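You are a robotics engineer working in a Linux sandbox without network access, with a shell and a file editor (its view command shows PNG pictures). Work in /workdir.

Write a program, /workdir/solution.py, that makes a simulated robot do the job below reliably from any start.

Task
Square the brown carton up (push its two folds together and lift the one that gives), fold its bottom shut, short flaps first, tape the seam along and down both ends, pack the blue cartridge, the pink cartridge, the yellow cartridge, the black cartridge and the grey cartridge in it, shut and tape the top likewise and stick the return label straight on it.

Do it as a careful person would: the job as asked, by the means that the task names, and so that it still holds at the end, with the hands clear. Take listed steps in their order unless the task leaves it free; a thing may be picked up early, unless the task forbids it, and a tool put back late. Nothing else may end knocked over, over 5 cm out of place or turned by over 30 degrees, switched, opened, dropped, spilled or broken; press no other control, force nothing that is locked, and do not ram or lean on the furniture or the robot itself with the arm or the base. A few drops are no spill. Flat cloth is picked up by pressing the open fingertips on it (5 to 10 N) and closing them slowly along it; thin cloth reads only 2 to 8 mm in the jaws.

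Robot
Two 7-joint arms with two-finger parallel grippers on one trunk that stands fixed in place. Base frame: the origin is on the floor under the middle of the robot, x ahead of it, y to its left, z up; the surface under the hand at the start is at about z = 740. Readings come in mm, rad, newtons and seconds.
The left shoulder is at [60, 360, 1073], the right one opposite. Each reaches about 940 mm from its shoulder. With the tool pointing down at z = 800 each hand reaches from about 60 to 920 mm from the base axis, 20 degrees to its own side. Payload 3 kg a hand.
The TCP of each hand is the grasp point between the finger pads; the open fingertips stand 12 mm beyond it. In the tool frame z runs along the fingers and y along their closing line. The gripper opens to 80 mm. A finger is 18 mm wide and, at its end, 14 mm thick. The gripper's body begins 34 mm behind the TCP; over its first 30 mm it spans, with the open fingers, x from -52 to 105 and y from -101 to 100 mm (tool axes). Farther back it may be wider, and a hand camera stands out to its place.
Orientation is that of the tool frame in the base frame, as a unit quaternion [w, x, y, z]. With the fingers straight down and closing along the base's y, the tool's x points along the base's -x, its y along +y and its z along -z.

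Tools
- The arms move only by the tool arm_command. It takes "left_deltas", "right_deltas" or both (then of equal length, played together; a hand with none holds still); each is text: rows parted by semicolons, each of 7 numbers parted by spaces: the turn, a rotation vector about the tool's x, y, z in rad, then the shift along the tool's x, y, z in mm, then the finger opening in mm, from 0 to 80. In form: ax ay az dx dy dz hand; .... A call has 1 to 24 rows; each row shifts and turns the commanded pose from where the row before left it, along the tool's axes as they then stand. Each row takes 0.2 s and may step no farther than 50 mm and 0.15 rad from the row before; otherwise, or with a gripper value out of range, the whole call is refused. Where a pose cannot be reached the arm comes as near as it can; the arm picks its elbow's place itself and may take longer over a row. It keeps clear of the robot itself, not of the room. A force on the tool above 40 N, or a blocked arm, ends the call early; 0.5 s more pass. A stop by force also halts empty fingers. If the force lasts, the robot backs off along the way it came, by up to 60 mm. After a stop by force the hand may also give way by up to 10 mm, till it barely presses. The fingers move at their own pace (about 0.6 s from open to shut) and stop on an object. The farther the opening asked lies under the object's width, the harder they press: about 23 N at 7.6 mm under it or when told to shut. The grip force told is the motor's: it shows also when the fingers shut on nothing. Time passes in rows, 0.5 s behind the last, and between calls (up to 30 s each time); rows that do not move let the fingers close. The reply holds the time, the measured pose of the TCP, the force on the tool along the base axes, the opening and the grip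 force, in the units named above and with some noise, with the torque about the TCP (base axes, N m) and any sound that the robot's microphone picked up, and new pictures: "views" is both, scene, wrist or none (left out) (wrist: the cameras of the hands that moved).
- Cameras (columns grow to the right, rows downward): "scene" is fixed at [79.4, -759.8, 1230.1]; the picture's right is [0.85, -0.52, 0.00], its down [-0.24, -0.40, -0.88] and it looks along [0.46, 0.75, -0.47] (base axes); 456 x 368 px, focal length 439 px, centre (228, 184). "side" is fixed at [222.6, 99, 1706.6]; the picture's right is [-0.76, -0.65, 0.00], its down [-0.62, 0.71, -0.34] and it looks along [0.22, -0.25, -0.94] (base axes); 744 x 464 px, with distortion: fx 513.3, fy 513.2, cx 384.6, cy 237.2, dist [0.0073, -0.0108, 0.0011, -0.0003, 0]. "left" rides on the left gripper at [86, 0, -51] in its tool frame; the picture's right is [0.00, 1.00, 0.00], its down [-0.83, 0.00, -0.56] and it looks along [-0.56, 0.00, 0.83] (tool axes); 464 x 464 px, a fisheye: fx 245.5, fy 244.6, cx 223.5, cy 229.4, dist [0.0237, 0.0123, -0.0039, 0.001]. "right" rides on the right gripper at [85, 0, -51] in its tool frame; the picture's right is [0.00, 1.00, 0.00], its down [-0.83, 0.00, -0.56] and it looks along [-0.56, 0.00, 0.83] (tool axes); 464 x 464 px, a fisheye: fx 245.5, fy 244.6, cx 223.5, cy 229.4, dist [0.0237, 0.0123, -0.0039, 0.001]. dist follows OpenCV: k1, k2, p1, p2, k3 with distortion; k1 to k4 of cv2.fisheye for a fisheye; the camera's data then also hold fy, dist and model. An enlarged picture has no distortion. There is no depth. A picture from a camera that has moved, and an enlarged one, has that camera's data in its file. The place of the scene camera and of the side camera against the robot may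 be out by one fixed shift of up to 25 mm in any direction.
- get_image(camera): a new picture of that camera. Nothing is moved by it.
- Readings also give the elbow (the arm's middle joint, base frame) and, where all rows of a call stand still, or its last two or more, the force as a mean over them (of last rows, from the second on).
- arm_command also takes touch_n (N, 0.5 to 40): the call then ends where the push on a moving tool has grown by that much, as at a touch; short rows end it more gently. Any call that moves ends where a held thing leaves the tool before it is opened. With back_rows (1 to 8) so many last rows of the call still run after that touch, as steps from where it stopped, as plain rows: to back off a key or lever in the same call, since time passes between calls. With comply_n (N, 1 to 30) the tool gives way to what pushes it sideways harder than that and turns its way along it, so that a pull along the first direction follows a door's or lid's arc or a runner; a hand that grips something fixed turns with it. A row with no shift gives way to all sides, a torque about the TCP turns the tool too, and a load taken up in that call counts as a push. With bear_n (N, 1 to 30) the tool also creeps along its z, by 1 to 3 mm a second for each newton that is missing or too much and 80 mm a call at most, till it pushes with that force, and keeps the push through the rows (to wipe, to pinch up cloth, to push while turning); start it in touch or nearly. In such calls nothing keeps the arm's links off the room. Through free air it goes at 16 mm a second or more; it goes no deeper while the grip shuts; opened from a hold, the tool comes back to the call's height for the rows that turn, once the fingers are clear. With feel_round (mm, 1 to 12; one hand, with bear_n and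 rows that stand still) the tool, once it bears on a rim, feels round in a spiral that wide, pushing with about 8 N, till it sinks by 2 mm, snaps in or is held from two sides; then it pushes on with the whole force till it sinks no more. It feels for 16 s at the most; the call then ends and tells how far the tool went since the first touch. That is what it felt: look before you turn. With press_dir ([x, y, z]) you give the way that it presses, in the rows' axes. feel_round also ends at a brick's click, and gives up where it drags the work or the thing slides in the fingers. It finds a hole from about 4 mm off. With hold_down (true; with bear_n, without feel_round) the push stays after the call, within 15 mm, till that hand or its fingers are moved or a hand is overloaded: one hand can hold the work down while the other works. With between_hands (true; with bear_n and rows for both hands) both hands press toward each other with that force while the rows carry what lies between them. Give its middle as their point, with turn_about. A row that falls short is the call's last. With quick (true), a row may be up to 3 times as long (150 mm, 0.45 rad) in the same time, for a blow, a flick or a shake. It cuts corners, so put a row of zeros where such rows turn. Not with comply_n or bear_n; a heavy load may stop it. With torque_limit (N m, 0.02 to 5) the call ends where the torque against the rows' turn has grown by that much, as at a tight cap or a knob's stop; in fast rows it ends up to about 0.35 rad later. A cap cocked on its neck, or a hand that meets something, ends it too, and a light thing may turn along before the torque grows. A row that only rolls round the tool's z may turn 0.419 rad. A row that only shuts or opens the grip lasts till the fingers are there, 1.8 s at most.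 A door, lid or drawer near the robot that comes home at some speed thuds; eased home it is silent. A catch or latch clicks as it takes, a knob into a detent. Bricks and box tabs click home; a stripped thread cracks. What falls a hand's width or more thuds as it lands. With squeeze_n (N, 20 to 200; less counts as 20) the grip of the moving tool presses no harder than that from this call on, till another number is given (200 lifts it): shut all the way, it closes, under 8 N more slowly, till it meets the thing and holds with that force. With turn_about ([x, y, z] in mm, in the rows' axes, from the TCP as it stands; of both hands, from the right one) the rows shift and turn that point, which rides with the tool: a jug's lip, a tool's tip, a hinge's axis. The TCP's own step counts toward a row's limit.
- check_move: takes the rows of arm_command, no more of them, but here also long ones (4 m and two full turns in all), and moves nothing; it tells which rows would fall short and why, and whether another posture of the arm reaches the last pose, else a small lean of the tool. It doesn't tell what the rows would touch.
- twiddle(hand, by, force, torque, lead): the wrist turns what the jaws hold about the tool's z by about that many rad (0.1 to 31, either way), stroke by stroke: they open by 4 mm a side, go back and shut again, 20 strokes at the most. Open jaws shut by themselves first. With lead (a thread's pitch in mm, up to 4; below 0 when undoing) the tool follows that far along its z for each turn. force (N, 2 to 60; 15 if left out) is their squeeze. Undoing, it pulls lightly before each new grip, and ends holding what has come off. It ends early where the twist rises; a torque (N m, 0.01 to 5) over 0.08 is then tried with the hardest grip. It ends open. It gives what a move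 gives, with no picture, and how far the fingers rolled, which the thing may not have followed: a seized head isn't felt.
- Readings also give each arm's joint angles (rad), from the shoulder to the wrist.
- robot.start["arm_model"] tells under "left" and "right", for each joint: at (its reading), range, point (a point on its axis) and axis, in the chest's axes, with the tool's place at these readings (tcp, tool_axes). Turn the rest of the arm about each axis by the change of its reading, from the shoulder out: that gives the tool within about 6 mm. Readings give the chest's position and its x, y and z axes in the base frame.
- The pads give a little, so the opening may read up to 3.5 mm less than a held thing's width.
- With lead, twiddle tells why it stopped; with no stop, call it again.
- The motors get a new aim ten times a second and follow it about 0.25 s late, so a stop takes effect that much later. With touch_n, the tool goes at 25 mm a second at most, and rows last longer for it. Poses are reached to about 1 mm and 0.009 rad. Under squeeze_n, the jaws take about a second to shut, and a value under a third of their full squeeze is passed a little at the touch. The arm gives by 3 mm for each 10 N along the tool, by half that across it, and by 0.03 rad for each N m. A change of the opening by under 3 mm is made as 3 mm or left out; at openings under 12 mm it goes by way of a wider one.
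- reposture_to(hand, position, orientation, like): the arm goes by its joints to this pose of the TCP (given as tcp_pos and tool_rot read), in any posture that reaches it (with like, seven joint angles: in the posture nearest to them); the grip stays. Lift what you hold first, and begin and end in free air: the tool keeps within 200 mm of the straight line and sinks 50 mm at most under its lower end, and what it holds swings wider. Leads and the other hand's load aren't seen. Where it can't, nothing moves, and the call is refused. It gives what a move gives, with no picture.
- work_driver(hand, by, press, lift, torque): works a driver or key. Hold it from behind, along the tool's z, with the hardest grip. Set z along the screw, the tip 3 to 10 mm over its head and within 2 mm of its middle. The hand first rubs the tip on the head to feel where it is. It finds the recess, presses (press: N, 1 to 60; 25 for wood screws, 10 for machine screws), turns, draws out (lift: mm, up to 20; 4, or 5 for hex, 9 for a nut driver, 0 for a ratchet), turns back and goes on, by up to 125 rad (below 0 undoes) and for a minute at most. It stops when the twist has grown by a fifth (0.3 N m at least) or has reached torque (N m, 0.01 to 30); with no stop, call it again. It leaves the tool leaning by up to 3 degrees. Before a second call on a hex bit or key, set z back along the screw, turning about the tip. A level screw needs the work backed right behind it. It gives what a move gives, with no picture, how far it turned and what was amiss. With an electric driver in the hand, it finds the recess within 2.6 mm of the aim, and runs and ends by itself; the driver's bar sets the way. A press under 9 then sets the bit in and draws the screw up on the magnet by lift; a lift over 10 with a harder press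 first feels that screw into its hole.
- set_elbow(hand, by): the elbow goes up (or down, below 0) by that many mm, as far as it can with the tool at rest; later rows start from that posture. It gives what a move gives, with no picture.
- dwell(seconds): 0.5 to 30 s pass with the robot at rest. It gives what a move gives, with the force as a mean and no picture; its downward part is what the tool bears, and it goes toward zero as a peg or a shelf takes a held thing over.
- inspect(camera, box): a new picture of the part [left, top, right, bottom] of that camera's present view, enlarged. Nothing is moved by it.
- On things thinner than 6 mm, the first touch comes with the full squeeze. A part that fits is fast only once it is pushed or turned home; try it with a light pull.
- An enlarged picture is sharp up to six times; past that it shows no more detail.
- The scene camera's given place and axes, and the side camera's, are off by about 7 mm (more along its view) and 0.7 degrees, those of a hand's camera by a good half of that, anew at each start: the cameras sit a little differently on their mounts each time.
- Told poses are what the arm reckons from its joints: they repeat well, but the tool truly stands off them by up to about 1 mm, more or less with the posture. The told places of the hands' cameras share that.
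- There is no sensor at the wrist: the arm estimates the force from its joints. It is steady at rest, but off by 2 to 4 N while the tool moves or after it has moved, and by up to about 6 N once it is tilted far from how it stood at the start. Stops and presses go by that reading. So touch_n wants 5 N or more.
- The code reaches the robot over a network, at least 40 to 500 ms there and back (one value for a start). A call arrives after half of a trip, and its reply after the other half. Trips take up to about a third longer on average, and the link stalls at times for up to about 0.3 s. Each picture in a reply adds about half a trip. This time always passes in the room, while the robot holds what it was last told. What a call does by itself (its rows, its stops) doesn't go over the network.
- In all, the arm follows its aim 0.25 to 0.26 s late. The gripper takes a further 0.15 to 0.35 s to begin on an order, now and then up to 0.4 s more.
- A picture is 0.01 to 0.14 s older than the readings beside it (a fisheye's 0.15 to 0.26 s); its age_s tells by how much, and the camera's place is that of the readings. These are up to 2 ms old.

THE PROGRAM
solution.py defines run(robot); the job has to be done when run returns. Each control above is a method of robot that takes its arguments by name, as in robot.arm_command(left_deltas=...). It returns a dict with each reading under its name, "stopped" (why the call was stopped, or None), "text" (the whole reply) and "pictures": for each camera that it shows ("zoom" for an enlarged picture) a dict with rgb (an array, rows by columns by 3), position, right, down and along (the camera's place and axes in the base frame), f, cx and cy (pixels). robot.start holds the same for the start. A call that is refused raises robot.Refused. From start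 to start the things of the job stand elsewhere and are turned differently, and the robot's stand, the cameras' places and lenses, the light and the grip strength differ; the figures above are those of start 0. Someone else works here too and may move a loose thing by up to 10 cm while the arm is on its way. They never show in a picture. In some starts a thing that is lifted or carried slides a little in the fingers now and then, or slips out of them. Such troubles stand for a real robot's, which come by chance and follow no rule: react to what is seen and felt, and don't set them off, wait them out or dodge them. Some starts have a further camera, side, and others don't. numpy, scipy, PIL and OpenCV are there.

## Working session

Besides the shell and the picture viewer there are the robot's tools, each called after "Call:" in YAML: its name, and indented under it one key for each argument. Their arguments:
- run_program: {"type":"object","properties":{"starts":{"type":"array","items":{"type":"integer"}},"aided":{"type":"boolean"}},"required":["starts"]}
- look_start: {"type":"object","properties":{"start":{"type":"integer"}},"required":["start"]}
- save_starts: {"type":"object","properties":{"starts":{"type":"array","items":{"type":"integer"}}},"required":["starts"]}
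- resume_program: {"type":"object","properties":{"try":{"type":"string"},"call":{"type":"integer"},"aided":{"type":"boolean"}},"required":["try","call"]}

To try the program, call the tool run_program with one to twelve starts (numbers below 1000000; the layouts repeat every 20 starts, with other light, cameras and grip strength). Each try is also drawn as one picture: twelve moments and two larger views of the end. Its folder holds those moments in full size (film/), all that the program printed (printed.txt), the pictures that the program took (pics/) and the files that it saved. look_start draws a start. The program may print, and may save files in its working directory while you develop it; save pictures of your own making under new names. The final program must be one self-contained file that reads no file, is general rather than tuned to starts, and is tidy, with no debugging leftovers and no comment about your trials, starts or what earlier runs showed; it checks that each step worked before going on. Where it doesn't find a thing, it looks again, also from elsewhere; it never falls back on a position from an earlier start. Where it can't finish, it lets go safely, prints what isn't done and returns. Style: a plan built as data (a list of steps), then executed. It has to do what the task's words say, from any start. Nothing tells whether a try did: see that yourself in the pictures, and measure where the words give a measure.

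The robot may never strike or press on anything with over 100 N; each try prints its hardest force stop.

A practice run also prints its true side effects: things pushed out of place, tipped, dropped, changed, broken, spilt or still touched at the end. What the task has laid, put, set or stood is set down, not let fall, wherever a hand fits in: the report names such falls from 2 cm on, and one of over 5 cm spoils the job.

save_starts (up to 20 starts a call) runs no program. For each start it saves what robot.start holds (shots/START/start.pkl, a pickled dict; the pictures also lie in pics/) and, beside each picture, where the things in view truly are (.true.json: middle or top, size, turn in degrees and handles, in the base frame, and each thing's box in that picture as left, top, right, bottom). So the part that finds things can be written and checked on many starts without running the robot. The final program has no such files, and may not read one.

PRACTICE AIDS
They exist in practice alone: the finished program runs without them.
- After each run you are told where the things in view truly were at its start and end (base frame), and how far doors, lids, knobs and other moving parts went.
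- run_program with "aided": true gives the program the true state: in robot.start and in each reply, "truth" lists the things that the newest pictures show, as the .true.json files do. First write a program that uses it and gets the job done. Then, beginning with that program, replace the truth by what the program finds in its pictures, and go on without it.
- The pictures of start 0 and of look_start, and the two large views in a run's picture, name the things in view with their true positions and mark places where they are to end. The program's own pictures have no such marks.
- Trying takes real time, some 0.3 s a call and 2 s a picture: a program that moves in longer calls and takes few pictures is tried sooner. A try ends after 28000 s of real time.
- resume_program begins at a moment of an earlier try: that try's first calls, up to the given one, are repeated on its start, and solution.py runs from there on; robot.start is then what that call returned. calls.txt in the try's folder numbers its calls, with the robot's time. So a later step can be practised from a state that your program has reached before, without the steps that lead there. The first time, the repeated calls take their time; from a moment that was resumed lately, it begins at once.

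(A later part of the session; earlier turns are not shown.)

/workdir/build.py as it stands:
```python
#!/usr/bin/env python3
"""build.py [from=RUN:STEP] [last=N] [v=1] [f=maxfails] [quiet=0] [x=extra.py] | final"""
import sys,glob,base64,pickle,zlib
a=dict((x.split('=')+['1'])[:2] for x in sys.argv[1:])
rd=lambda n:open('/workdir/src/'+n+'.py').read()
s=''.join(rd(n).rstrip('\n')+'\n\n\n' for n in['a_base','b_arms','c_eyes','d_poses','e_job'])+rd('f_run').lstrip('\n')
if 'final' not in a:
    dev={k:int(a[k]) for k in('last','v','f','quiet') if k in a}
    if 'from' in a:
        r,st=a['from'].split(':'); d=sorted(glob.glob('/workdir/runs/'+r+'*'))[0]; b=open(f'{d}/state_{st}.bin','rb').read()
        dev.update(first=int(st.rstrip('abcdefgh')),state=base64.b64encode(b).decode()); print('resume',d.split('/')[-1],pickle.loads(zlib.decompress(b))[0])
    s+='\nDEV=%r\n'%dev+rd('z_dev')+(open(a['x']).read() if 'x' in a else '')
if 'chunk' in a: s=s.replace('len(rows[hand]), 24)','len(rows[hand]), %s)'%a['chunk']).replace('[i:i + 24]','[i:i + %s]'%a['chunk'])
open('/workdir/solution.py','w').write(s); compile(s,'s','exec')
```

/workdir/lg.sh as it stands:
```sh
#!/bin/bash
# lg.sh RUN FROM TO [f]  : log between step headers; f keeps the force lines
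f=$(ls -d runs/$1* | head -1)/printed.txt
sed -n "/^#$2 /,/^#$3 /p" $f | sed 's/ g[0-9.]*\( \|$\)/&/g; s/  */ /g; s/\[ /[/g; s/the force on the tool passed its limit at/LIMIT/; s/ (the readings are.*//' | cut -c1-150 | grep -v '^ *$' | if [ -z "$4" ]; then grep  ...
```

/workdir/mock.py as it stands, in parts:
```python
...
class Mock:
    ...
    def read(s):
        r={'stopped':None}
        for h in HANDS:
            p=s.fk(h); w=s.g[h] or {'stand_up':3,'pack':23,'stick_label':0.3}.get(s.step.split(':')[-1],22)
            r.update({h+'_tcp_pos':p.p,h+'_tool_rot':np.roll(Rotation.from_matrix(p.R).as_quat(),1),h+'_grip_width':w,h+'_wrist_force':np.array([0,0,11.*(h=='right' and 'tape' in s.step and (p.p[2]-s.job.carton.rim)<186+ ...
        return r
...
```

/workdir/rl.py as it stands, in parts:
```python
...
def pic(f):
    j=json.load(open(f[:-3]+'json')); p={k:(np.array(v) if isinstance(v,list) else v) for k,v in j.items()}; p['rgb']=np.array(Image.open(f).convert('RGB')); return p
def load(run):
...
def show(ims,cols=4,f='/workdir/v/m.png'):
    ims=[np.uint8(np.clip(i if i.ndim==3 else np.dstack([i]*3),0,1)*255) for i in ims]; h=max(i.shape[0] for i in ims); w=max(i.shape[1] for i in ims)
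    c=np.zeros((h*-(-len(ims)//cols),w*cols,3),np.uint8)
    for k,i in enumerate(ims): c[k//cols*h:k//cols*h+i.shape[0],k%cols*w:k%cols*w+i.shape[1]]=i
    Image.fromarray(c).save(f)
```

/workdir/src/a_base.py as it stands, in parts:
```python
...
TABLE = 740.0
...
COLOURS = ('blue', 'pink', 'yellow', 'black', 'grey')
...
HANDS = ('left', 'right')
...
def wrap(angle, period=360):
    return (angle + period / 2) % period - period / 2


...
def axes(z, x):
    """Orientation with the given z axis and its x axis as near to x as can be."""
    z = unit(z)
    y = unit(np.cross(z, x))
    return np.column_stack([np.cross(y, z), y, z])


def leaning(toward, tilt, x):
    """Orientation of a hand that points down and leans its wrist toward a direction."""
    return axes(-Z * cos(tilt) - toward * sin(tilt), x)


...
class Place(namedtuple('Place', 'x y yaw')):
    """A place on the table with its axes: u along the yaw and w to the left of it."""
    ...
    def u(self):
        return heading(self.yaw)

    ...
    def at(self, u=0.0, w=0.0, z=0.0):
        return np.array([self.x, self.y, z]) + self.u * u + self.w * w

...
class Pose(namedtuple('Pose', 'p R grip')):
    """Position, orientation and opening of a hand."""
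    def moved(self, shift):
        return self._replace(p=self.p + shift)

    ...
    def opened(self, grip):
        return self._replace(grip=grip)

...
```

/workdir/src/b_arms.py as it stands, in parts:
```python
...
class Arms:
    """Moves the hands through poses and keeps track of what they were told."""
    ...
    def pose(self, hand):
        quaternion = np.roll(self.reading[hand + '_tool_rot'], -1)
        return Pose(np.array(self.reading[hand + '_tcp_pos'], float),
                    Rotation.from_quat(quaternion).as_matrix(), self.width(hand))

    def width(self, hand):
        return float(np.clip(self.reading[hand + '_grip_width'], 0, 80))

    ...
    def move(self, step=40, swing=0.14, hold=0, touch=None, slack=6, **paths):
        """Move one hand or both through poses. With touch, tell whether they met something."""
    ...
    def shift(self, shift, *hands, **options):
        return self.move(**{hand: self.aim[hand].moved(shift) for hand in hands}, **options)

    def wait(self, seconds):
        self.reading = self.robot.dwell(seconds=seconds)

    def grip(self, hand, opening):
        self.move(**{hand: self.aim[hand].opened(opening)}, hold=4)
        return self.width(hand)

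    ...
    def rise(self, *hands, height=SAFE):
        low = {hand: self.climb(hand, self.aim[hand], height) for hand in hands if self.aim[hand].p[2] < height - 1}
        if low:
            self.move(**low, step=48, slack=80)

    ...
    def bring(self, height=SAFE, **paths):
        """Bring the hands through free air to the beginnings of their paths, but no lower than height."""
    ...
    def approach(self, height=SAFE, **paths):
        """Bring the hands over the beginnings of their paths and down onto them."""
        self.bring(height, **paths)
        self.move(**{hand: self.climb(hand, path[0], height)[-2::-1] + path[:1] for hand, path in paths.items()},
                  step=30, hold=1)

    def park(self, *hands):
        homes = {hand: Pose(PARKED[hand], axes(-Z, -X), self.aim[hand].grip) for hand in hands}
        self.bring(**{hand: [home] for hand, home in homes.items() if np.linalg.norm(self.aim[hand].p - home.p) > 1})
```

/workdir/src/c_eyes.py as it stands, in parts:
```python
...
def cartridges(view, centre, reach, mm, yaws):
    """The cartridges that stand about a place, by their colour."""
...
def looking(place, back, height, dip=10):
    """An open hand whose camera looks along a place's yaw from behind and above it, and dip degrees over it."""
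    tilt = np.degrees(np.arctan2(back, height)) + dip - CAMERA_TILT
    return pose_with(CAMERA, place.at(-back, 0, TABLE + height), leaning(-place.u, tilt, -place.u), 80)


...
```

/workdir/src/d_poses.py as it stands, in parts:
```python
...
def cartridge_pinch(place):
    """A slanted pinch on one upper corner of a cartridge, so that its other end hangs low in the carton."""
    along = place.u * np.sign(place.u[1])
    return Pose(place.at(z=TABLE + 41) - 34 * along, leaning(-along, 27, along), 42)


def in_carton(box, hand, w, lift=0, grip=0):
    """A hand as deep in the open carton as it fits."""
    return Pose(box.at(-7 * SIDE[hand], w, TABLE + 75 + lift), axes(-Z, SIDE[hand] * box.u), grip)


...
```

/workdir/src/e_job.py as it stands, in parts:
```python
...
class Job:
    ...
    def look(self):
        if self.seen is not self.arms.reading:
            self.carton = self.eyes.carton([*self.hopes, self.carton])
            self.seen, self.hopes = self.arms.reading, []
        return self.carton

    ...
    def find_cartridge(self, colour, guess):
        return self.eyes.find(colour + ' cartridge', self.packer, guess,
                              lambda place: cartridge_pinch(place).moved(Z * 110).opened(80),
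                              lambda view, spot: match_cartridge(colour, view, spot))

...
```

```bash
cd /workdir; ./lg.sh 085_start26 8 10 f | head -70; ls runs/085_start26/film; ./lg.sh 085_start26 24 25 f | head -60
```

```text
#8 tape @161 t313
 165 l [451 -282 932] F[1 1 14] g69.9 
 169 droop 0.9 true 0.3 c [-29.7 16.9 1.4] grasp 54.0
 175 r [584 -268 1104] F[1 0 4] g22.1 
 176 r [432 -360 1104] F[1 3 11] g22.1 
 177 r [407 -377 1103] F[0 2 7] g22.1 
 178 r [252 -472 1024] F[-1 4 -2] g22.1 
 180 r [259 -467 1009] F[-5 -1 -2] g22.6 
 181 r [260 -467 983] F[-4 -2 -1] g22.6 
 183 r [312 -436 1027] F[-4 1 -1] g22.9 
 186 droop -0.7 true -0.9 c [-36.8 17.1 1.6] grasp 55.3
 189 r [611 -188 1057] F[2 3 0] g22.4 
 192 r [585 -267 1112] F[0 2 6] g22.1 
 193 r [433 -360 1112] F[0 1 11] g22.1 
 194 r [407 -376 1112] F[-1 1 11] g22.1 
 196 r [246 -475 1017] F[-1 3 -3] g22.1 
 198 r [254 -470 986] F[-4 2 -2] g22.9 
#9 return_gun @202 t423
 203 r [459 -345 1248] F[-2 3 -3] g22.1 
 205 r [488 -445 1247] F[0 0 -4] g22.1 
 210 droop -1.3 true -1.4 c [-38.6 17.3 1.5] grasp 47.3
 212 r [523 -584 930] F[0 3 0] g0.0 stopped in row 6 (right hand): the held thing left the tool; the commanded pose is now the measured one
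FAILED 212 [('return_gun', 1348), ('lay_gun_down', 1341)]
Could not put the tape gun back after the bottom: stopped in row 6 (right hand): the held thing left the tool; the commanded pose is now the measured 
#7 take_gun @217 t452
 222 carton 0.71 (481 -331 -148) s87 L89 92 S90 90 err -0.3 0.6 -0.3 | wall 88 90 90 90 90
 226 gun (451 -558 -21) err -0.0 0.6 -0.5
 230 gun (452 -559 -21) err 1.4 0.4 -0.4
 234 r [502 -579 800] F[-1 2 -5] g22.1 
 235 r [502 -579 1070] F[-1 0 -5] g22.1 
 236 droop 1.0 true 0.5 c [-28.8 17.4 1.3] grasp 54.0
#8 tape @236 t482
 240 l [451 -283 932] F[1 2 15] g69.9 
 241 r [503 -578 1247] F[0 0 -5] g22.1 
 244 droop 1.9 true 0.1 c [-29.3 17.3 0.7] grasp 54.0
 250 r [584 -268 1103] F[2 1 6] g22.1 
 251 r [433 -360 1103] F[1 1 6] g22.1 
 252 r [407 -376 1103] F[0 3 7] g22.1 
 255 r [259 -468 1009] F[-5 -2 -2] g22.6 
 256 r [260 -469 983] F[-4 -1 -3] g22.6 
 259 r [447 -353 1215] F[-2 3 -5] g22.1 
 261 droop 2.0 true 0.7 c [-30.6 17.4 1.2] grasp 55.0
 263 r [612 -188 1036] F[4 4 -3] g22.4 
 264 r [612 -188 1057] F[2 3 -3] g22.4 
 270 r [586 -267 1105] F[1 2 9] g22.1 
 271 r [434 -360 1105] F[1 3 11] g22.1 
 272 r [407 -376 1105] F[2 3 12] g22.1 
 275 r [260 -468 1009] F[-5 -1 -2] g22.9 
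 276 r [260 -468 983] F[-4 -1 -2] g22.9 
#9 return_gun @280 t593
 284 r [531 -585 1246] F[-2 2 -4] g22.1 
 288 droop 2.1 true 1.3 c [-31.3 16.9 1.8] grasp 55.0
 289 r [530 -584 1070] F[-1 0 -4] g22.1 
 297 gun (479 -581 -4) err 0.5 -0.9 0.5
#10 check_tape @297 t630
00_0s.png
01_53s.png
02_90s.png
03_146s.png
04_231s.png
05_330s.png
06_519s.png
07_688s.png
08_851s.png
09_1051s.png
10_1235s.png
11_1515s.png
#24 stick_label @602 t1265
 608 label (559 212 -24) err 1.6 -0.6 0.0
 613 l [520 229 837] F[-5 2 14] g4.9 
 619 l [456 -230 868] F[-1 -2 4] g0.3 
 622 r [431 -303 860] F[-2 1 14] g30.2 
 627 r [428 -309 860] F[0 0 3] g9.6 stopped in row 4 (right hand): LIMIT 40 N
FAILED 627 [('stick_label', 1453), ('move', 280)]
Could not stick the label on: stopped in row 4 (right hand): LIMIT 40 N
#24 stick_label @632 t1329
 637 carton 0.54 (482 -289 -109) s93 L97 94 S90 90 err -0.4 1.0 -0.1 | wall 88 90 90 90 90
 641 label (475 153 1) err -409.6 -107.9 -70.0
 645 label (519 138 -30) err -408.6 -61.9 79.5
 649 label (462 135 8) err -387.5 -114.4 -63.0
 653 label (447 111 7) err -360.0 -120.7 -64.0
 657 label (443 106 6) err -353.9 -122.8 -64.5
 671 r [431 -301 860] F[-4 2 12] g30.7 
 676 r [429 -307 860] F[0 0 2] g10.4 stopped in row 4 (right hand): LIMIT 40 N
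FAILED 676 [('stick_label', 1453), ('move', 280)]
Could not stick the label on: stopped in row 4 (right hand): LIMIT 40 N
#24 stick_label @681 t1422
 686 carton 0.55 (481 -290 -109) s92 L97 89 S90 90 err 0.1 0.6 -0.0 | wall 88 90 90 90 90
 690 label (476 154 1) err -411.0 -106.9 -70.0
 694 label (516 135 -32) err -406.3 -62.2 77.0
 698 label (463 134 8) err -388.0 -112.3 -63.5
 702 label (491 132 49) err -395.1 -85.3 -22.0
 706 label (464 94 5) err -350.2 -98.8 -66.0
 710 label (449 104 4) err -354.3 -115.4 -66.5
 714 label (445 107 4) err -356.6 -120.2 -67.0
 728 r [431 -302 860] F[-4 2 14] g29.6 
 733 r [428 -308 860] F[-1 0 2] g9.4 stopped in row 4 (right hand): LIMIT 40 N
FAILED 733 [('stick_label', 1453), ('move', 280)]
stopped in row 4 (right hand): LIMIT 40 N
END t1514 [(9, 'stopped in row 6 (right hand): the held thing left'), (24, 'stopped in row 4 (right hand): the force on the to'), (24, 'stopped in row
```

View /workdir/runs/085_start26/film.png

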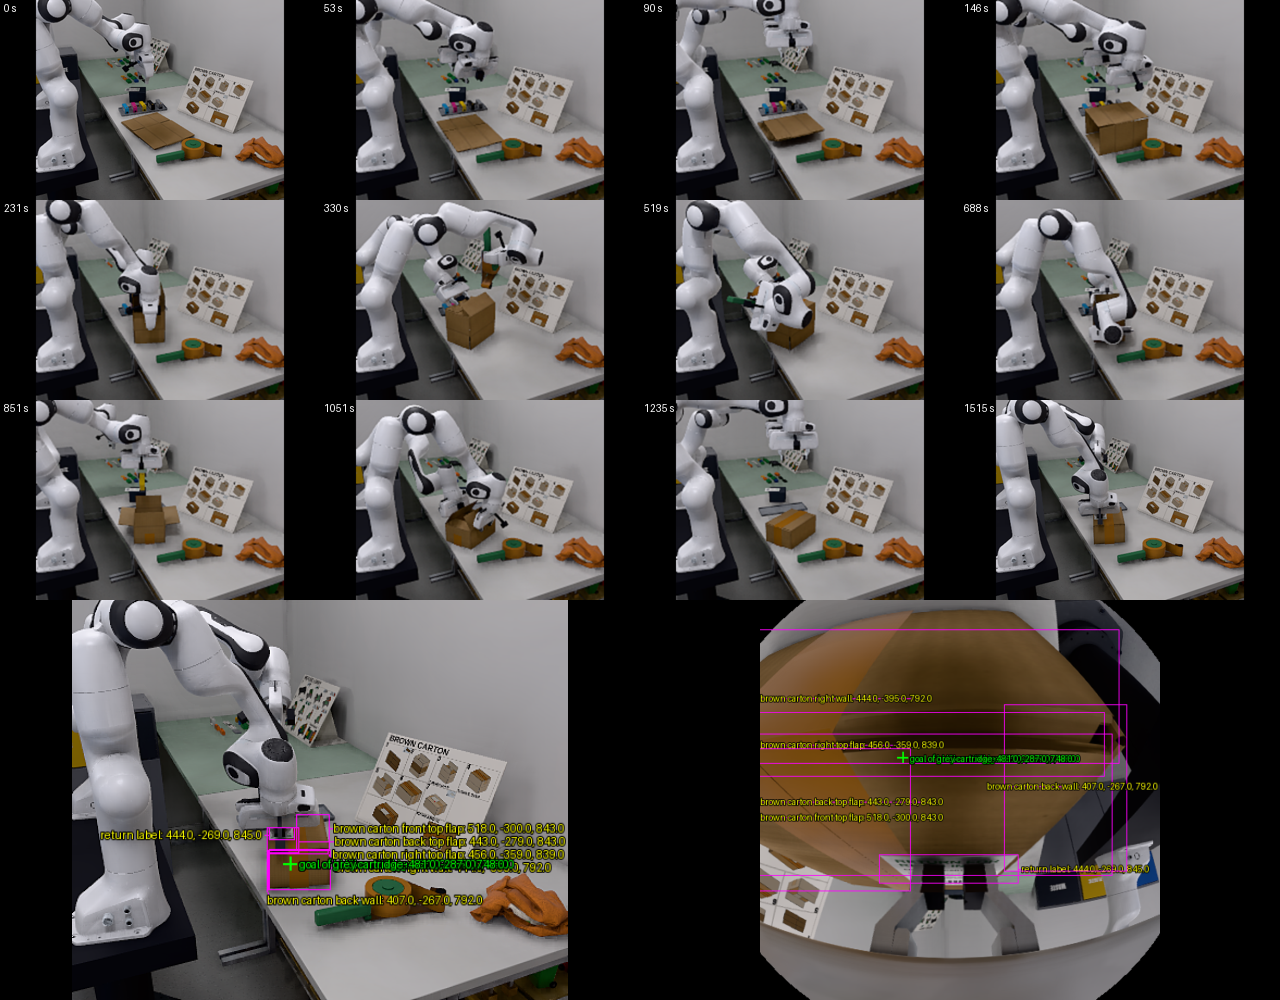

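```bash
cd /workdir
cat > x1.py <<'E'
def extra(job, robot):
    arms, hand = job.arms, job.packer
    box = job.look().place
    arms.park(*set(HANDS) - {hand})
    place = job.find_cartridge('black', job.cartridges['black'])
    along = place.u * np.sign(place.u[1])
    pinch = Pose(place.at(z=TABLE + 41 - DEEP) - (34 - IN) * along, leaning(-along, TILT, along), 42)
    def rel(tag):
        r = robot.get_image(camera=hand); t = {t['name']: t for t in r['truth']}.get('black cartridge'); P = arms.pose(hand)
        print(tag, round(r['time_s'], 1), P.p, 'w', arms.width(hand), t and ((np.array(t['centre']) - P.p) @ P.R, t.get('tilt'), t['centre']))
    arms.move(**{hand: pinch.moved(Z * 40)})
    arms.move(**{hand: pinch}, step=5, touch=8)
    arms.grip(hand, 0); rel('grip')
    try:
        arms.shift(Z * 50, hand, step=12); rel('up')
        arms.rise(hand); rel('safe')
        arms.approach(**{hand: [in_carton(box, hand, 0, 80)]}); rel('over')
        arms.wait(10); rel('wait')
    except Trouble as e: print(e); rel('lost')
DEEP, IN, TILT = 14, 6, 40
E
./build.py from=085_start28:16 last=15 v=1 x=x1.py quiet=0
```

```text
resume 085_start28 348
```

Call:
resume_program:
  try: "085_start28"
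  call: 348
  aided: true

```text
start 28: the program crashed; ended at 768 s after 15 calls; force stops 0; side effects: cartridge black is still touched; picture: runs/086_start28/film.png
truly, at the start (base frame, mm): brown carton middle [465.0, -238.0, 742.0], turned -118.0 degrees; blue cartridge middle [440.0, -8.0, 764.0], turned -87.0 degrees; brown carton inside top [426.0, -217.0, 818.0], turned -118.0 degrees; pink cartridge middle [496.0, -7.0, 764.0], turned -92.0 degrees; yellow cartridge middle [552.0, -6.0, 764.0], turned -88.0 degrees; black cartridge middle [608.0, -4.0, 764.0], turned -86.0 degrees; grey cartridge middle [664.0, -3.0, 764.0], turned -91.0 degrees; return label middle [408.0, 146.0, 815.0], turned -94.0 degrees; label feeder middle [441.0, 144.0, 777.0], turned -94.0 degrees; brown carton back wall middle [395.0, -370.0, 751.0], turned to 178.0 degrees (shut 90.0, open 0.0); brown carton back top flap middle [473.0, -412.0, 751.0], turned to 0.0 degrees (shut 90.0, open 0.0); brown carton front top flap middle [544.0, -279.0, 742.0], turned to 0.0 degrees (shut 90.0, open 0.0); brown carton left wall middle [482.0, -207.0, 748.0], turned to 2.0 degrees (shut 90.0, open 0.0); brown carton left top flap middle [557.0, -247.0, 748.0], turned to 0.0 degrees (shut 90.0, open 0.0); brown carton back bottom flap middle [316.0, -328.0, 751.0], turned to 0.0 degrees (shut 90.0, open 0.0); brown carton front bottom flap middle [387.0, -196.0, 742.0], turned to 0.0 degrees (shut 90.0, open 0.0)
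truly, at the end (base frame, mm): brown carton middle [510.0, -330.0, 792.0], turned -111.0 degrees; blue cartridge middle [489.0, -328.0, 766.0], turned 69.0 degrees; brown carton inside top [438.0, -302.0, 748.0], turned -111.0 degrees; pink cartridge middle [466.0, -318.0, 766.0], turned 69.0 degrees; yellow cartridge middle [407.0, -297.0, 766.0], turned 68.0 degrees; black cartridge middle [609.0, -4.0, 764.0], turned -85.0 degrees; grey cartridge middle [668.0, -2.0, 764.0], turned -86.0 degrees; return label middle [408.0, 146.0, 815.0], turned -94.0 degrees; cartridge tray middle [552.0, -6.0, 747.0], turned -89.0 degrees; brown carton left wall middle [479.0, -199.0, 792.0], turned to 89.1 degrees (shut 90.0, open 0.0); brown carton left top flap middle [479.0, -199.0, 877.0], turned to 0.0 degrees (shut 90.0, open 0.0); label feeder middle [441.0, 144.0, 777.0], turned -94.0 degrees; brown carton left bottom flap middle [465.0, -235.0, 746.0], turned to 89.9 degrees (shut 90.0, open 0.0); brown carton front bottom flap middle [474.0, -316.0, 742.0], turned to 90.2 degrees (shut 90.0, open 0.0); brown carton front top flap middle [545.0, -344.0, 847.0], turned to -83.4 degrees (shut 90.0, open 0.0); brown carton back bottom flap middle [401.0, -290.0, 742.0], turned to 90.0 degrees (shut 90.0, open 0.0)
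truly, parts that move: brown carton back wall turns from 90 (shut) to 0 (open) degrees: 178 at the start, 45 to 178 on the way, 90.9 at the end; brown carton back top flap turns from 90 (shut) to 0 (open) degrees: 0 at the start, -139.9 to 0.1 on the way, -83.3 at the end; brown carton front top flap turns from 90 (shut) to 0 (open) degrees: 0 at the start, -140 to 0.9 on the way, -83.4 at the end; brown carton left wall turns from 90 (shut) to 0 (open) degrees: 2 at the start, 2 to 135 on the way, 89.1 at the end; brown carton left top flap turns from 90 (shut) to 0 (open) degrees: 0 at the start, 0 to 0 on the way, 0 at the end; brown carton back bottom flap turns from 90 (shut) to 0 (open) degrees: 0 at the start, -1.9 to 90.4 on the way, 90 at the end; brown carton front bottom flap turns from 90 (shut) to 0 (open) degrees: 0 at the start, 0 to 90.4 on the way, 90.2 at the end; brown carton right bottom flap turns from 90 (shut) to 0 (open) degrees: -0 at the start, -0 to 154.2 on the way, 89.9 at the end
   refused 349 reposture_to left [ 476. -164. 1199.] it found no way there; nothing moved
   350 r [ 401 -442 1200] F[2 4 1] g80.0 
    354 carton 0.60 (439 -303 -111) s91 L-86 -86 S2 2 err -0.3 1.0 -0.1 | wall 89 -83 -83 0 -0
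    358 black (610 -2 -86) err 0.4 2.2 0.5
Traceback (most recent call last):
  File "solution.py", line 1630, in run
    if 'extra' in globals(): extra(job, robot)
                             ~~~~~^^^^^^^^^^^^
  File "solution.py", line 1652, in extra
    arms.grip(hand, 0); rel('grip')
                        ~~~^^^^^^^^
  File "solution.py", line 1649, in rel
    print(tag, round(r['time_s'], 1), P.p, 'w', arms.width(hand), t and ((np.array(t['centre']) - P.p) @ P.R, t.get('tilt'), t['centre']))
                     ~^^^^^^^^^^
KeyError: 'time_s'
```

```bash
cd /workdir; sed -i "s/round(r\['time_s'\], 1)/robot.t/; s/leaning(-along, TILT, along), 42)/leaning(-along, TILT, along), 36)/" x1.py; ./build.py from=085_start28:16 last=15 v=1 x=x1.py quiet=0
```

```text
resume 085_start28 348
```

Call:
resume_program:
  try: "085_start28"
  call: 348
  aided: true

```text
start 28: the program ran to its end; ended at 790 s after 24 calls; force stops 0; side effects: cartridge black is still touched; picture: runs/087_start28/film.png
truly, at the start (base frame, mm): brown carton middle [465.0, -238.0, 742.0], turned -118.0 degrees; blue cartridge middle [440.0, -8.0, 764.0], turned -87.0 degrees; brown carton inside top [426.0, -217.0, 818.0], turned -118.0 degrees; pink cartridge middle [496.0, -7.0, 764.0], turned -92.0 degrees; yellow cartridge middle [552.0, -6.0, 764.0], turned -88.0 degrees; black cartridge middle [608.0, -4.0, 764.0], turned -86.0 degrees; grey cartridge middle [664.0, -3.0, 764.0], turned -91.0 degrees; return label middle [408.0, 146.0, 815.0], turned -94.0 degrees; label feeder middle [441.0, 144.0, 777.0], turned -94.0 degrees; brown carton back wall middle [395.0, -370.0, 751.0], turned to 178.0 degrees (shut 90.0, open 0.0); brown carton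 back top flap middle [473.0, -412.0, 751.0], turned to 0.0 degrees (shut 90.0, open 0.0); brown carton front top flap middle [544.0, -279.0, 742.0], turned to 0.0 degrees (shut 90.0, open 0.0); brown carton left wall middle [482.0, -207.0, 748.0], turned to 2.0 degrees (shut 90.0, open 0.0); brown carton left top flap middle [557.0, -247.0, 748.0], turned to 0.0 degrees (shut 90.0, open 0.0); brown carton back bottom flap middle [316.0, -328.0, 751.0], turned to 0.0 degrees (shut 90.0, open 0.0); brown carton front bottom flap middle [387.0, -196.0, 742.0], turned to 0.0 degrees (shut 90.0, open 0.0)
truly, at the end (base frame, mm): brown carton middle [510.0, -330.0, 792.0], turned -111.0 degrees; blue cartridge middle [489.0, -328.0, 766.0], turned 69.0 degrees; brown carton inside top [438.0, -302.0, 748.0], turned -111.0 degrees; pink cartridge middle [466.0, -318.0, 766.0], turned 69.0 degrees; yellow cartridge middle [407.0, -297.0, 766.0], turned 68.0 degrees; black cartridge middle [434.0, -314.0, 876.0], turned 69.0 degrees; grey cartridge middle [667.0, -2.0, 764.0], turned -88.0 degrees; return label middle [408.0, 146.0, 815.0], turned -94.0 degrees; brown carton left top flap middle [479.0, -199.0, 877.0], turned to 0.0 degrees (shut 90.0, open 0.0); brown carton right top flap middle [397.0, -407.0, 877.0], turned to -0.0 degrees (shut 90.0, open 0.0); brown carton front top flap middle [545.0, -344.0, 847.0], turned to -83.4 degrees (shut 90.0, open 0.0); brown carton back top flap middle [331.0, -262.0, 848.0], turned to -83.3 degrees (shut 90.0, open 0.0); brown carton back wall middle [366.0, -276.0, 793.0], turned to 90.9 degrees (shut 90.0, open 0.0); brown carton left wall middle [479.0, -199.0, 792.0], turned to 89.1 degrees (shut 90.0, open 0.0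); brown carton right wall middle [397.0, -407.0, 792.0], turned to 89.1 degrees (shut 90.0, open 0.0); brown carton front bottom flap middle [474.0, -316.0, 742.0], turned to 90.2 degrees (shut 90.0, open 0.0)
truly, parts that move: brown carton back wall turns from 90 (shut) to 0 (open) degrees: 178 at the start, 90.9 to 178 on the way, 90.9 at the end; brown carton back top flap turns from 90 (shut) to 0 (open) degrees: 0 at the start, -83.3 to 0 on the way, -83.3 at the end; brown carton front top flap turns from 90 (shut) to 0 (open) degrees: 0 at the start, -83.4 to 0 on the way, -83.4 at the end; brown carton left wall turns from 90 (shut) to 0 (open) degrees: 2 at the start, 2 to 89.1 on the way, 89.1 at the end; brown carton left top flap turns from 90 (shut) to 0 (open) degrees: 0 at the start, 0 to 0 on the way, 0 at the end; brown carton back bottom flap turns from 90 (shut) to 0 (open) degrees: 0 at the start, 0 to 90 on the way, 90 at the end; brown carton front bottom flap turns from 90 (shut) to 0 (open) degrees: 0 at the start, 0 to 90.2 on the way, 90.2 at the end; brown carton right top flap turns from 90 (shut) to 0 (open) degrees: -0 at the start, -0 to -0 on the way, -0 at the end
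   refused 349 reposture_to left [ 476. -164. 1199.] it found no way there; nothing moved
   350 r [ 402 -442 1199] F[2 4 1] g80.0 
    354 carton 0.58 (439 -303 -111) s91 L-86 -87 S1 2 err -0.3 1.0 -0.2 | wall 89 -83 -83 0 -0
    358 black (610 -2 -86) err 0.4 2.2 0.5
grip 767.5 [612.5 -30.5 766.8] w 23.5 (array([18.6, -1.4, 19.3]), 0, [609.0, -4.0, 764.0])
up 769.4 [612.1 -30.7 817. ] w 23.5 (array([18.7, -1. , 19.5]), 0, [609.0, -4.0, 814.0])
safe 772.0 [ 612.9  -31.4 1069.8] w 23.5 (array([18.6, -0.8, 19.2]), 0, [610.0, -5.0, 1067.0])
over 779.1 [ 440.9 -297.1  895. ] w 23.5 (array([18.3,  0.3, 18.9]), 40, [434.0, -314.0, 876.0])
wait 790.1 [ 440.9 -297.2  895.1] w 23.5 (array([18.2,  0.4, 19. ]), 40, [434.0, -314.0, 876.0])
```

```bash
cd /workdir; cat > x1.py <<'E'
def extra(job, robot):
    arms, hand = job.arms, job.packer
    box = job.look().place
    arms.park(*set(HANDS) - {hand})
    for k in range(8):
      colour = ('black', 'grey')[k % 2]
      try:
        place = job.find_cartridge(colour, job.cartridges[colour])
        pinch = cartridge_pinch(place)
        def rel(tag):
            r = robot.get_image(camera=hand); t = {t['name']: t for t in r['truth']}.get(colour + ' cartridge'); P = arms.pose(hand)
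            print(tag, 'w', arms.width(hand), t and ((np.array(t['centre']) - P.p) @ P.R, t.get('tilt')), end=' | ')
        arms.move(**{hand: pinch.moved(Z * 40)})
        arms.move(**{hand: pinch}, step=5, touch=8)
        arms.grip(hand, 0)
        if k: rel('grip')
        arms.shift(Z * 50, hand, step=12); rel('up')
        arms.rise(hand); rel('safe')
        arms.move(**{hand: pinch.moved(Z * 30).opened(0)}); arms.move(**{hand: pinch.opened(0)}, step=4, touch=6); arms.grip(hand, 42); arms.shift(Z * 50, hand)
      except Trouble as e: print(e); rel('lost')
      print()
E
./build.py from=085_start28:16 last=15 x=x1.py quiet=0
```

```text
resume 085_start28 348
```

Call:
resume_program:
  try: "085_start28"
  call: 348
  aided: true

```text
start 28: the program ran to its end; ended at 966 s after 151 calls; force stops 0; side effects: none; picture: runs/088_start28/film.png
truly, at the start (base frame, mm): brown carton middle [465.0, -238.0, 742.0], turned -118.0 degrees; blue cartridge middle [440.0, -8.0, 764.0], turned -87.0 degrees; brown carton inside top [426.0, -217.0, 818.0], turned -118.0 degrees; pink cartridge middle [496.0, -7.0, 764.0], turned -92.0 degrees; yellow cartridge middle [552.0, -6.0, 764.0], turned -88.0 degrees; black cartridge middle [608.0, -4.0, 764.0], turned -86.0 degrees; grey cartridge middle [664.0, -3.0, 764.0], turned -91.0 degrees; return label middle [408.0, 146.0, 815.0], turned -94.0 degrees; label feeder middle [441.0, 144.0, 777.0], turned -94.0 degrees; brown carton back wall middle [395.0, -370.0, 751.0], turned to 178.0 degrees (shut 90.0, open 0.0); brown carton back top flap middle [473.0, -412.0, 751.0], turned to 0.0 degrees (shut 90.0, open 0.0); brown carton front top flap middle [544.0, -279.0, 742.0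], turned to 0.0 degrees (shut 90.0, open 0.0); brown carton left wall middle [482.0, -207.0, 748.0], turned to 2.0 degrees (shut 90.0, open 0.0); brown carton left top flap middle [557.0, -247.0, 748.0], turned to 0.0 degrees (shut 90.0, open 0.0); brown carton back bottom flap middle [316.0, -328.0, 751.0], turned to 0.0 degrees (shut 90.0, open 0.0); brown carton front bottom flap middle [387.0, -196.0, 742.0], turned to 0.0 degrees (shut 90.0, open 0.0)
truly, at the end (base frame, mm): brown carton middle [510.0, -330.0, 792.0], turned -111.0 degrees; blue cartridge middle [489.0, -328.0, 766.0], turned 69.0 degrees; brown carton inside top [438.0, -302.0, 748.0], turned -111.0 degrees; pink cartridge middle [466.0, -318.0, 766.0], turned 69.0 degrees; yellow cartridge middle [407.0, -297.0, 766.0], turned 68.0 degrees; black cartridge middle [612.0, -3.0, 764.0], turned -85.0 degrees; grey cartridge middle [664.0, -2.0, 764.0], turned -88.0 degrees; return label middle [408.0, 146.0, 815.0], turned -94.0 degrees; cartridge tray middle [552.0, -6.0, 747.0], turned -89.0 degrees; brown carton left wall middle [479.0, -199.0, 792.0], turned to 89.1 degrees (shut 90.0, open 0.0); brown carton left top flap middle [479.0, -199.0, 877.0], turned to 0.0 degrees (shut 90.0, open 0.0); label feeder middle [441.0, 144.0, 777.0], turned -94.0 degrees; brown carton left bottom flap middle [465.0, -235.0, 746.0], turned to 89.9 degrees (shut 90.0, open 0.0); brown carton front top flap middle [545.0, -344.0, 847.0], turned to -83.4 degrees (shut 90.0, open 0.0); brown carton front bottom flap middle [474.0, -316.0, 742.0], turned to 90.2 degrees (shut 90.0, open 0.0); carton leaflet middle [759.0, -382.0, 873.0], turned -99.0 degrees
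truly, parts that move: brown carton back wall turns from 90 (shut) to 0 (open) degrees: 178 at the start, 90.9 to 178 on the way, 90.9 at the end; brown carton back top flap turns from 90 (shut) to 0 (open) degrees: 0 at the start, -83.3 to 0 on the way, -83.3 at the end; brown carton front top flap turns from 90 (shut) to 0 (open) degrees: 0 at the start, -83.4 to 0 on the way, -83.4 at the end; brown carton left wall turns from 90 (shut) to 0 (open) degrees: 2 at the start, 2 to 89.1 on the way, 89.1 at the end; brown carton left top flap turns from 90 (shut) to 0 (open) degrees: 0 at the start, 0 to 0 on the way, 0 at the end; brown carton back bottom flap turns from 90 (shut) to 0 (open) degrees: 0 at the start, 0 to 90 on the way, 90 at the end; brown carton front bottom flap turns from 90 (shut) to 0 (open) degrees: 0 at the start, 0 to 90.2 on the way, 90.2 at the end; brown carton right top flap turns from 90 (shut) to 0 (open) degrees: -0 at the start, -0 to -0 on the way, -0 at the end
   refused 349 reposture_to left [ 476. -164. 1199.] it found no way there; nothing moved
    354 carton 0.58 (439 -303 -111) s91 L-86 -87 S2 2 err -0.4 0.9 -0.1 | wall 89 -83 -83 0 -0
    358 black (610 -3 -86) err 1.2 2.2 0.5
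up w 23.4 (array([21.5, -1.1, 29.9]), 0) | safe w 23.4 (array([21.4, -0.7, 29.7]), 0) | 
    373 grey (665 -2 -90) err 0.5 0.7 1.0
grip w 23.4 (array([21.5, -0.2, 30. ]), 0) | up w 23.4 (array([21.9, -0.6, 29. ]), 0) | safe w 23.4 (array([22.3, -0.9, 30.3]), 0) | 
    389 black (612 -6 -86) err 4.0 1.7 -0.5
grip w 23.3 (array([24.5, -1.7, 31.4]), 0) | up w 23.3 (array([25.1, -0.9, 31.1]), 0) | safe w 23.3 (array([24.1, -0.3, 31.6]), 1) | 
    405 grey (665 -2 -90) err 1.2 0.8 0.0
grip w 23.4 (array([22.2, -0.7, 30. ]), 0) | up w 23.4 (array([22.6, -0.5, 29.8]), 0) | safe w 23.4 (array([22.3, -0.5, 30.4]), 0) | 
    421 black (613 3 -86) err -4.3 2.3 -0.5
grip w 23.5 (array([17.3, -0.7, 28.9]), 0) | up w 23.4 (array([17.7, -0.9, 29.2]), 0) | safe w 23.4 (array([17.4, -0.8, 28.8]), 0) | 
    437 grey (614 -5 -84) err 2.5 -50.0 4.0
    441 grey (664 -1 -87) err -0.2 0.4 1.0
    445 grey (615 -4 -84) err 1.8 -49.1 4.0
    449 grey (664 -1 -87) err -0.3 0.5 1.0
    453 grey (614 -4 -84) err 1.7 -49.7 4.0
    457 grey (664 -1 -87) err -0.2 0.5 1.0
    461 grey (614 -5 -84) err 1.8 -49.7 4.0
    465 grey (664 -2 -87) err 0.5 -0.1 1.0
the grey cartridge does not stay in its place
lost w 80.0 (array([-30.9,  49.2, 127.8]), 0) | 
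    470 black (614 -6 -86) err 4.8 1.9 -0.5
grip w 23.3 (array([25.8, -0.6, 31.5]), 0) | up w 23.3 (array([25.5, -0.9, 31.3]), 0) | safe w 23.3 (array([25.5, -1.2, 31. ]), 0) | 
    486 grey (665 -0 -88) err -1.0 0.9 -0.5
grip w 23.4 (array([20.2, -1.1, 29.4]), 0) | up w 23.4 (array([20.9, -1. , 29.3]), 0) | safe w 23.4 (array([21.1, -1. , 30. ]), 0) |
```

```bash
cd /workdir; cat rl.py; ls runs/085_start24/pics | tail -32 | tr '\n' ' '; python3 - <<'E'
import cv2,glob,numpy as np
def g(r,n):
    f=[x for x in sorted(glob.glob('/workdir/runs/%s/pics/*.png'%r)) if int(x.split('/')[-1].split('_')[0])==n]
    return cv2.imread(f[0]) if f else None
print([ (x.split('/')[-1]) for x in sorted(glob.glob('/workdir/runs/088_start28/pics/*.png'))][:8])
E
```

```text
"""load a run's vision log: L=load('078_start0'); each entry (name, views, args, result, truth)"""
import os,glob,json,pickle,re
os.environ['OMP_NUM_THREADS']='1'
from PIL import Image
exec(''.join(open('/workdir/src/%s.py'%n).read()+'\n' for n in('a_base','b_arms','c_eyes','d_poses')))
z=open('/workdir/src/z_dev.py').read(); exec(z[z.index('def plain'):z.index('def snapshot')]); exec(z[z.index('def carton_error'):z.index('def spy')])
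np.set_printoptions(precision=2,suppress=True,linewidth=200)
def pic(f):
    j=json.load(open(f[:-3]+'json')); p={k:(np.array(v) if isinstance(v,list) else v) for k,v in j.items()}; p['rgb']=np.array(Image.open(f).convert('RGB')); return p
def load(run):
    d=sorted(glob.glob('/workdir/runs/'+run+'*'))[0]; LOG,M,W=pickle.load(open(d+'/log.pkl','rb'))
    calls=[l.split() for l in open(d+'/calls.txt')]; ns=[int(c[0]) for c in calls if c[0].isdigit() and c[3] in('get_image','inspect')]
    fs=sorted(glob.glob(d+'/pics/*.png'),key=lambda f:int(os.path.basename(f).split('_')[0])); fs=[f for f in fs if not os.path.basename(f).startswith('000')]
    F=dict(zip(ns[::-1],fs[::-1])); out=[]
    for name,vs,args,r,t in map(rich,LOG):
        V=[]
        for n,o in vs:
            h='left' if 'left' in os.path.basename(F[n]) else 'right'; v=View(pic(F[n]),o,M[h],W[h]); v.hand=h; v.file=F[n]; V.append(v)
        out.append((name,V,args,r,t))
    return out
def show(ims,cols=4,f='/workdir/v/m.png'):
    ims=[np.uint8(np.clip(i if i.ndim==3 else np.dstack([i]*3),0,1)*255) for i in ims]; h=max(i.shape[0] for i in ims); w=max(i.shape[1] for i in ims)
    c=np.zeros((h*-(-len(ims)//cols),w*cols,3),np.uint8)
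    for k,i in enumerate(ims): c[k//cols*h:k//cols*h+i.shape[0],k%cols*w:k%cols*w+i.shape[1]]=i
    Image.fromarray(c).save(f)
404_left.json 404_left.png 408_left.json 408_left.png 412_left.json 412_left.png 416_left.json 416_left.png 420_left.json 420_left.png 424_left.json 424_left.png 431_left.json 431_left.png 432_right.json 432_right.png 436_left.json 436_left.png 440_left.json 440_left.png 444_left.json 444_left.png 448_left.json 448_left.png 452_left.json 452_left.png 457_left.json 457_left.png 461_left.json 461_left.png 465_left.json 465_left.png ['400_right.png', '406_left.png', '407_right.png', '411_right.png', '416_right.png', '418_right.png', '427_right.png', '431_right.png']
```

```bash
cd /workdir; python3 - <<'E'
exec(open('rl.py').read())
L=[e for e in load('085_start24') if e[0]=='match_cartridge']
M=[e for e in load('085_start22') if e[0]=='match_cartridge']
N=[e for e in load('088_start28') if e[0]=='match_cartridge']
print(len(L),len(M),len(N)); print(L[3][4]['yellow cartridge'],L[5][4]['yellow cartridge'])
f=lambda e:e[1][0].rgb[60:400,30:430]*0.9
show([f(L[2]),f(L[3]),f(L[5]),f(L[7]),f(M[2]),f(N[5])],3)
E
```

```text
21 35 0
{'name': 'yellow cartridge', 'centre': [568.0, 46.0, 788.0], 'size': [88.0, 24.0, 40.0], 'yaw': -155.0, 'tilt': 90, 'foot_top_z': [744.0, 832.0], 'n': 330} {'name': 'yellow cartridge', 'centre': [568.0, 46.0, 788.0], 'size': [88.0, 24.0, 40.0], 'yaw': -48.0, 'tilt': 90, 'foot_top_z': [744.0, 832.0], 'n': 347}Traceback (most recent call last):
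  File "<stdin>", line 7, in <module>
IndexError: list index out of range
```

View /workdir/v/m.png

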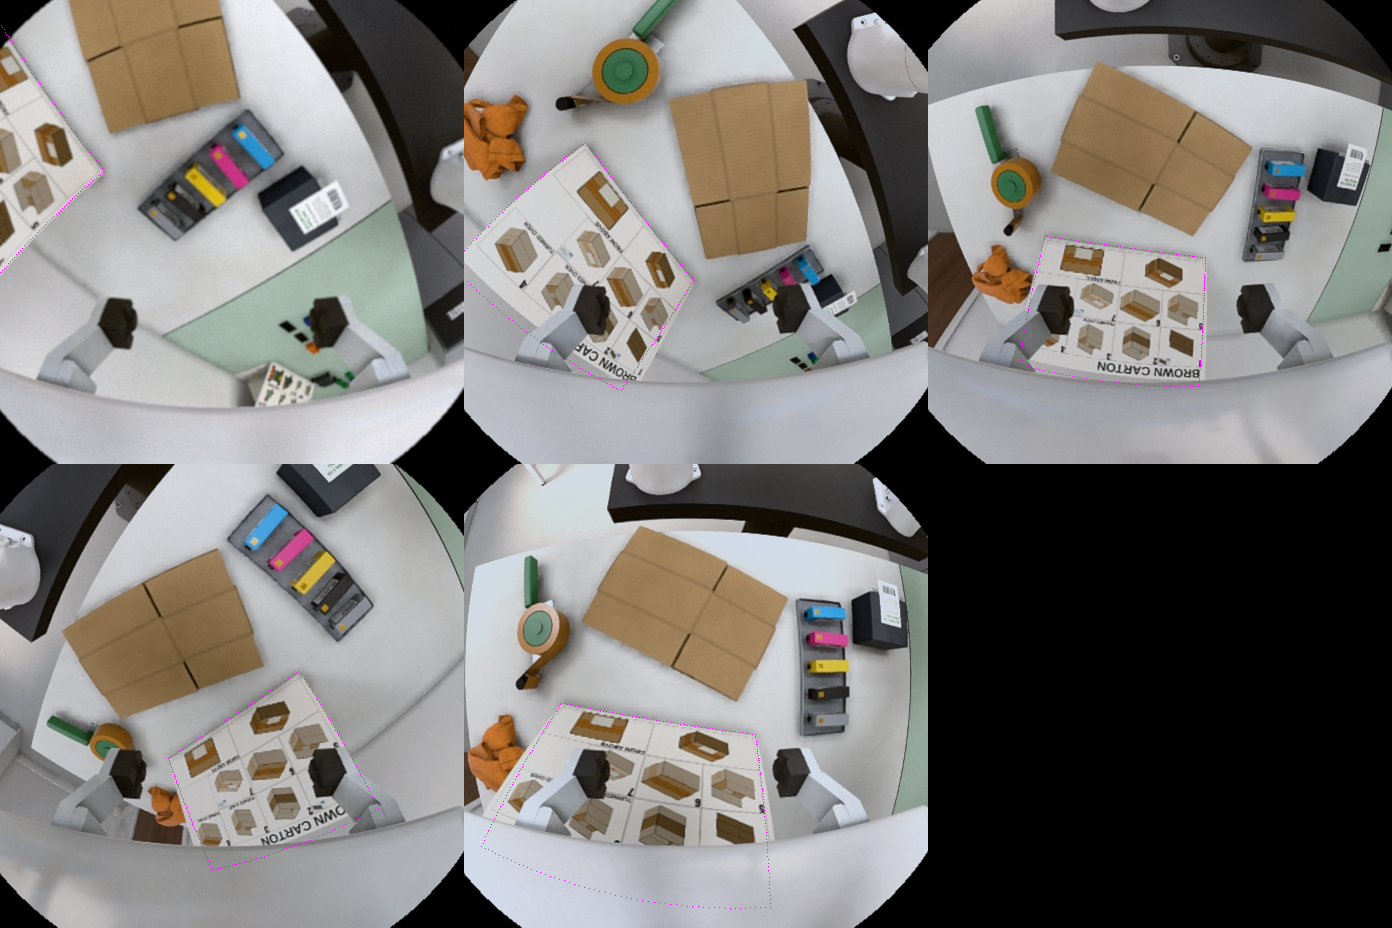

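```bash
cd /workdir; python3 - <<'E'
exec(open('rl.py').read())
L=[e for e in load('085_start24') if e[0]=='match_cartridge']
M=[e for e in load('085_start22') if e[0]=='match_cartridge']
f=lambda e:e[1][0].rgb[40:360,30:430]*0.9
fs=sorted(glob.glob('runs/088_start28/pics/*right.png'))
show([f(L[2]),f(L[3]),f(L[5]),f(L[7]),f(M[2]),pic(fs[-13])['rgb'][40:360,30:430]/255],3)
E
```

```text
(no output)
```

View /workdir/v/m.png

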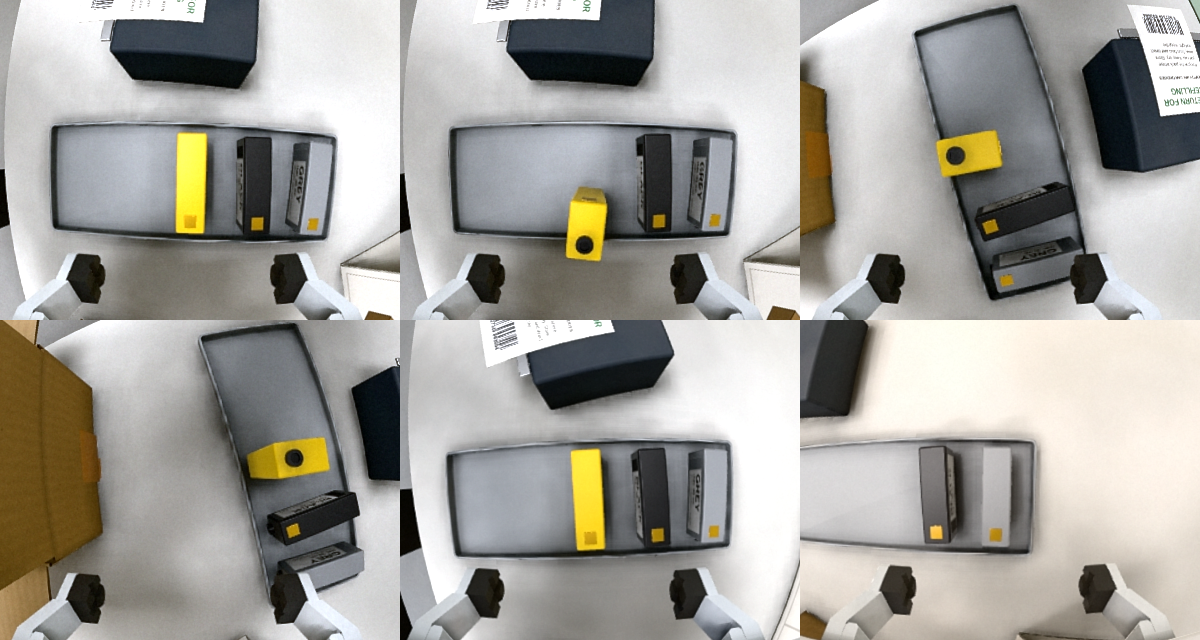

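```bash
cd /workdir; cat > solution.py <<'E'
E
cat src/a_base.py src/b_arms.py src/c_eyes.py src/d_poses.py > solution.py; cat >> solution.py <<'E'

np.set_printoptions(precision=0, suppress=True, linewidth=200)
def run(robot):
    arms = Arms(robot); hand = 'left'; arms.park('right')
    def truth(c):
        return {t['name']: t for t in robot.get_image(camera=hand)['truth']}.get(c + ' cartridge')
    arms.bring(left=[looking(Place(550, 30, 90), 0, 330, 0)])
    seen = {c: truth(c) for c in COLOURS}
    for k in range(20):
        c = COLOURS[k % 5]; t = seen[c]
        if not t or t['tilt'] > 5: continue
        deep = k % 2 == 0
        place = Place(*t['centre'][:2], wrap(t['yaw'] + 90, 180) - 90); along = place.u * np.sign(place.u[1]); place = Place(*(place.at() + 2 * along)[:2], place.yaw)
        pinch = Pose(place.at(z=TABLE + 30), axes(-Z, along), 36) if deep else cartridge_pinch(place)
        out = []
        def rel():
            t = seen[c] = truth(c); P = arms.pose(hand); out.append(((np.array(t['centre']) - P.p) @ P.R, t['tilt']))
        try:
            arms.bring(900, left=[pinch]); arms.move(left=pinch.moved(Z * 40)); arms.move(left=pinch, step=8); arms.grip(hand, 0); rel()
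            arms.shift(Z * 50, hand, step=12); rel()
            arms.rise(hand, height=980); rel()
            arms.move(left=[arms.aim[hand].moved(Y * -150), arms.aim[hand]], step=20); rel()
            arms.move(left=pinch.moved(Z * 30).opened(0)); rel(); arms.move(left=pinch.opened(0), step=6, touch=6); arms.grip(hand, 38); arms.shift(Z * 70, hand)
            ok = max(np.linalg.norm(o[0] - out[0][0]) for o in out) < 2.5
            print(k, 'D' if deep else 'S', 'ok' if ok else out, end='; ' if ok else '\n'); seen[c] = truth(c)
        except Trouble as e:
            print('\n', k, 'D' if deep else 'S', str(e)[:55], 't', arms.reading['time_s'], arms.pose(hand).p, out); arms.grip(hand, 60); arms.rise(hand, height=950); t = seen[c] = truth(c); print('   now', t and (t['centre'], t['tilt'], t['yaw']))
E
```

```text
(no output)
```

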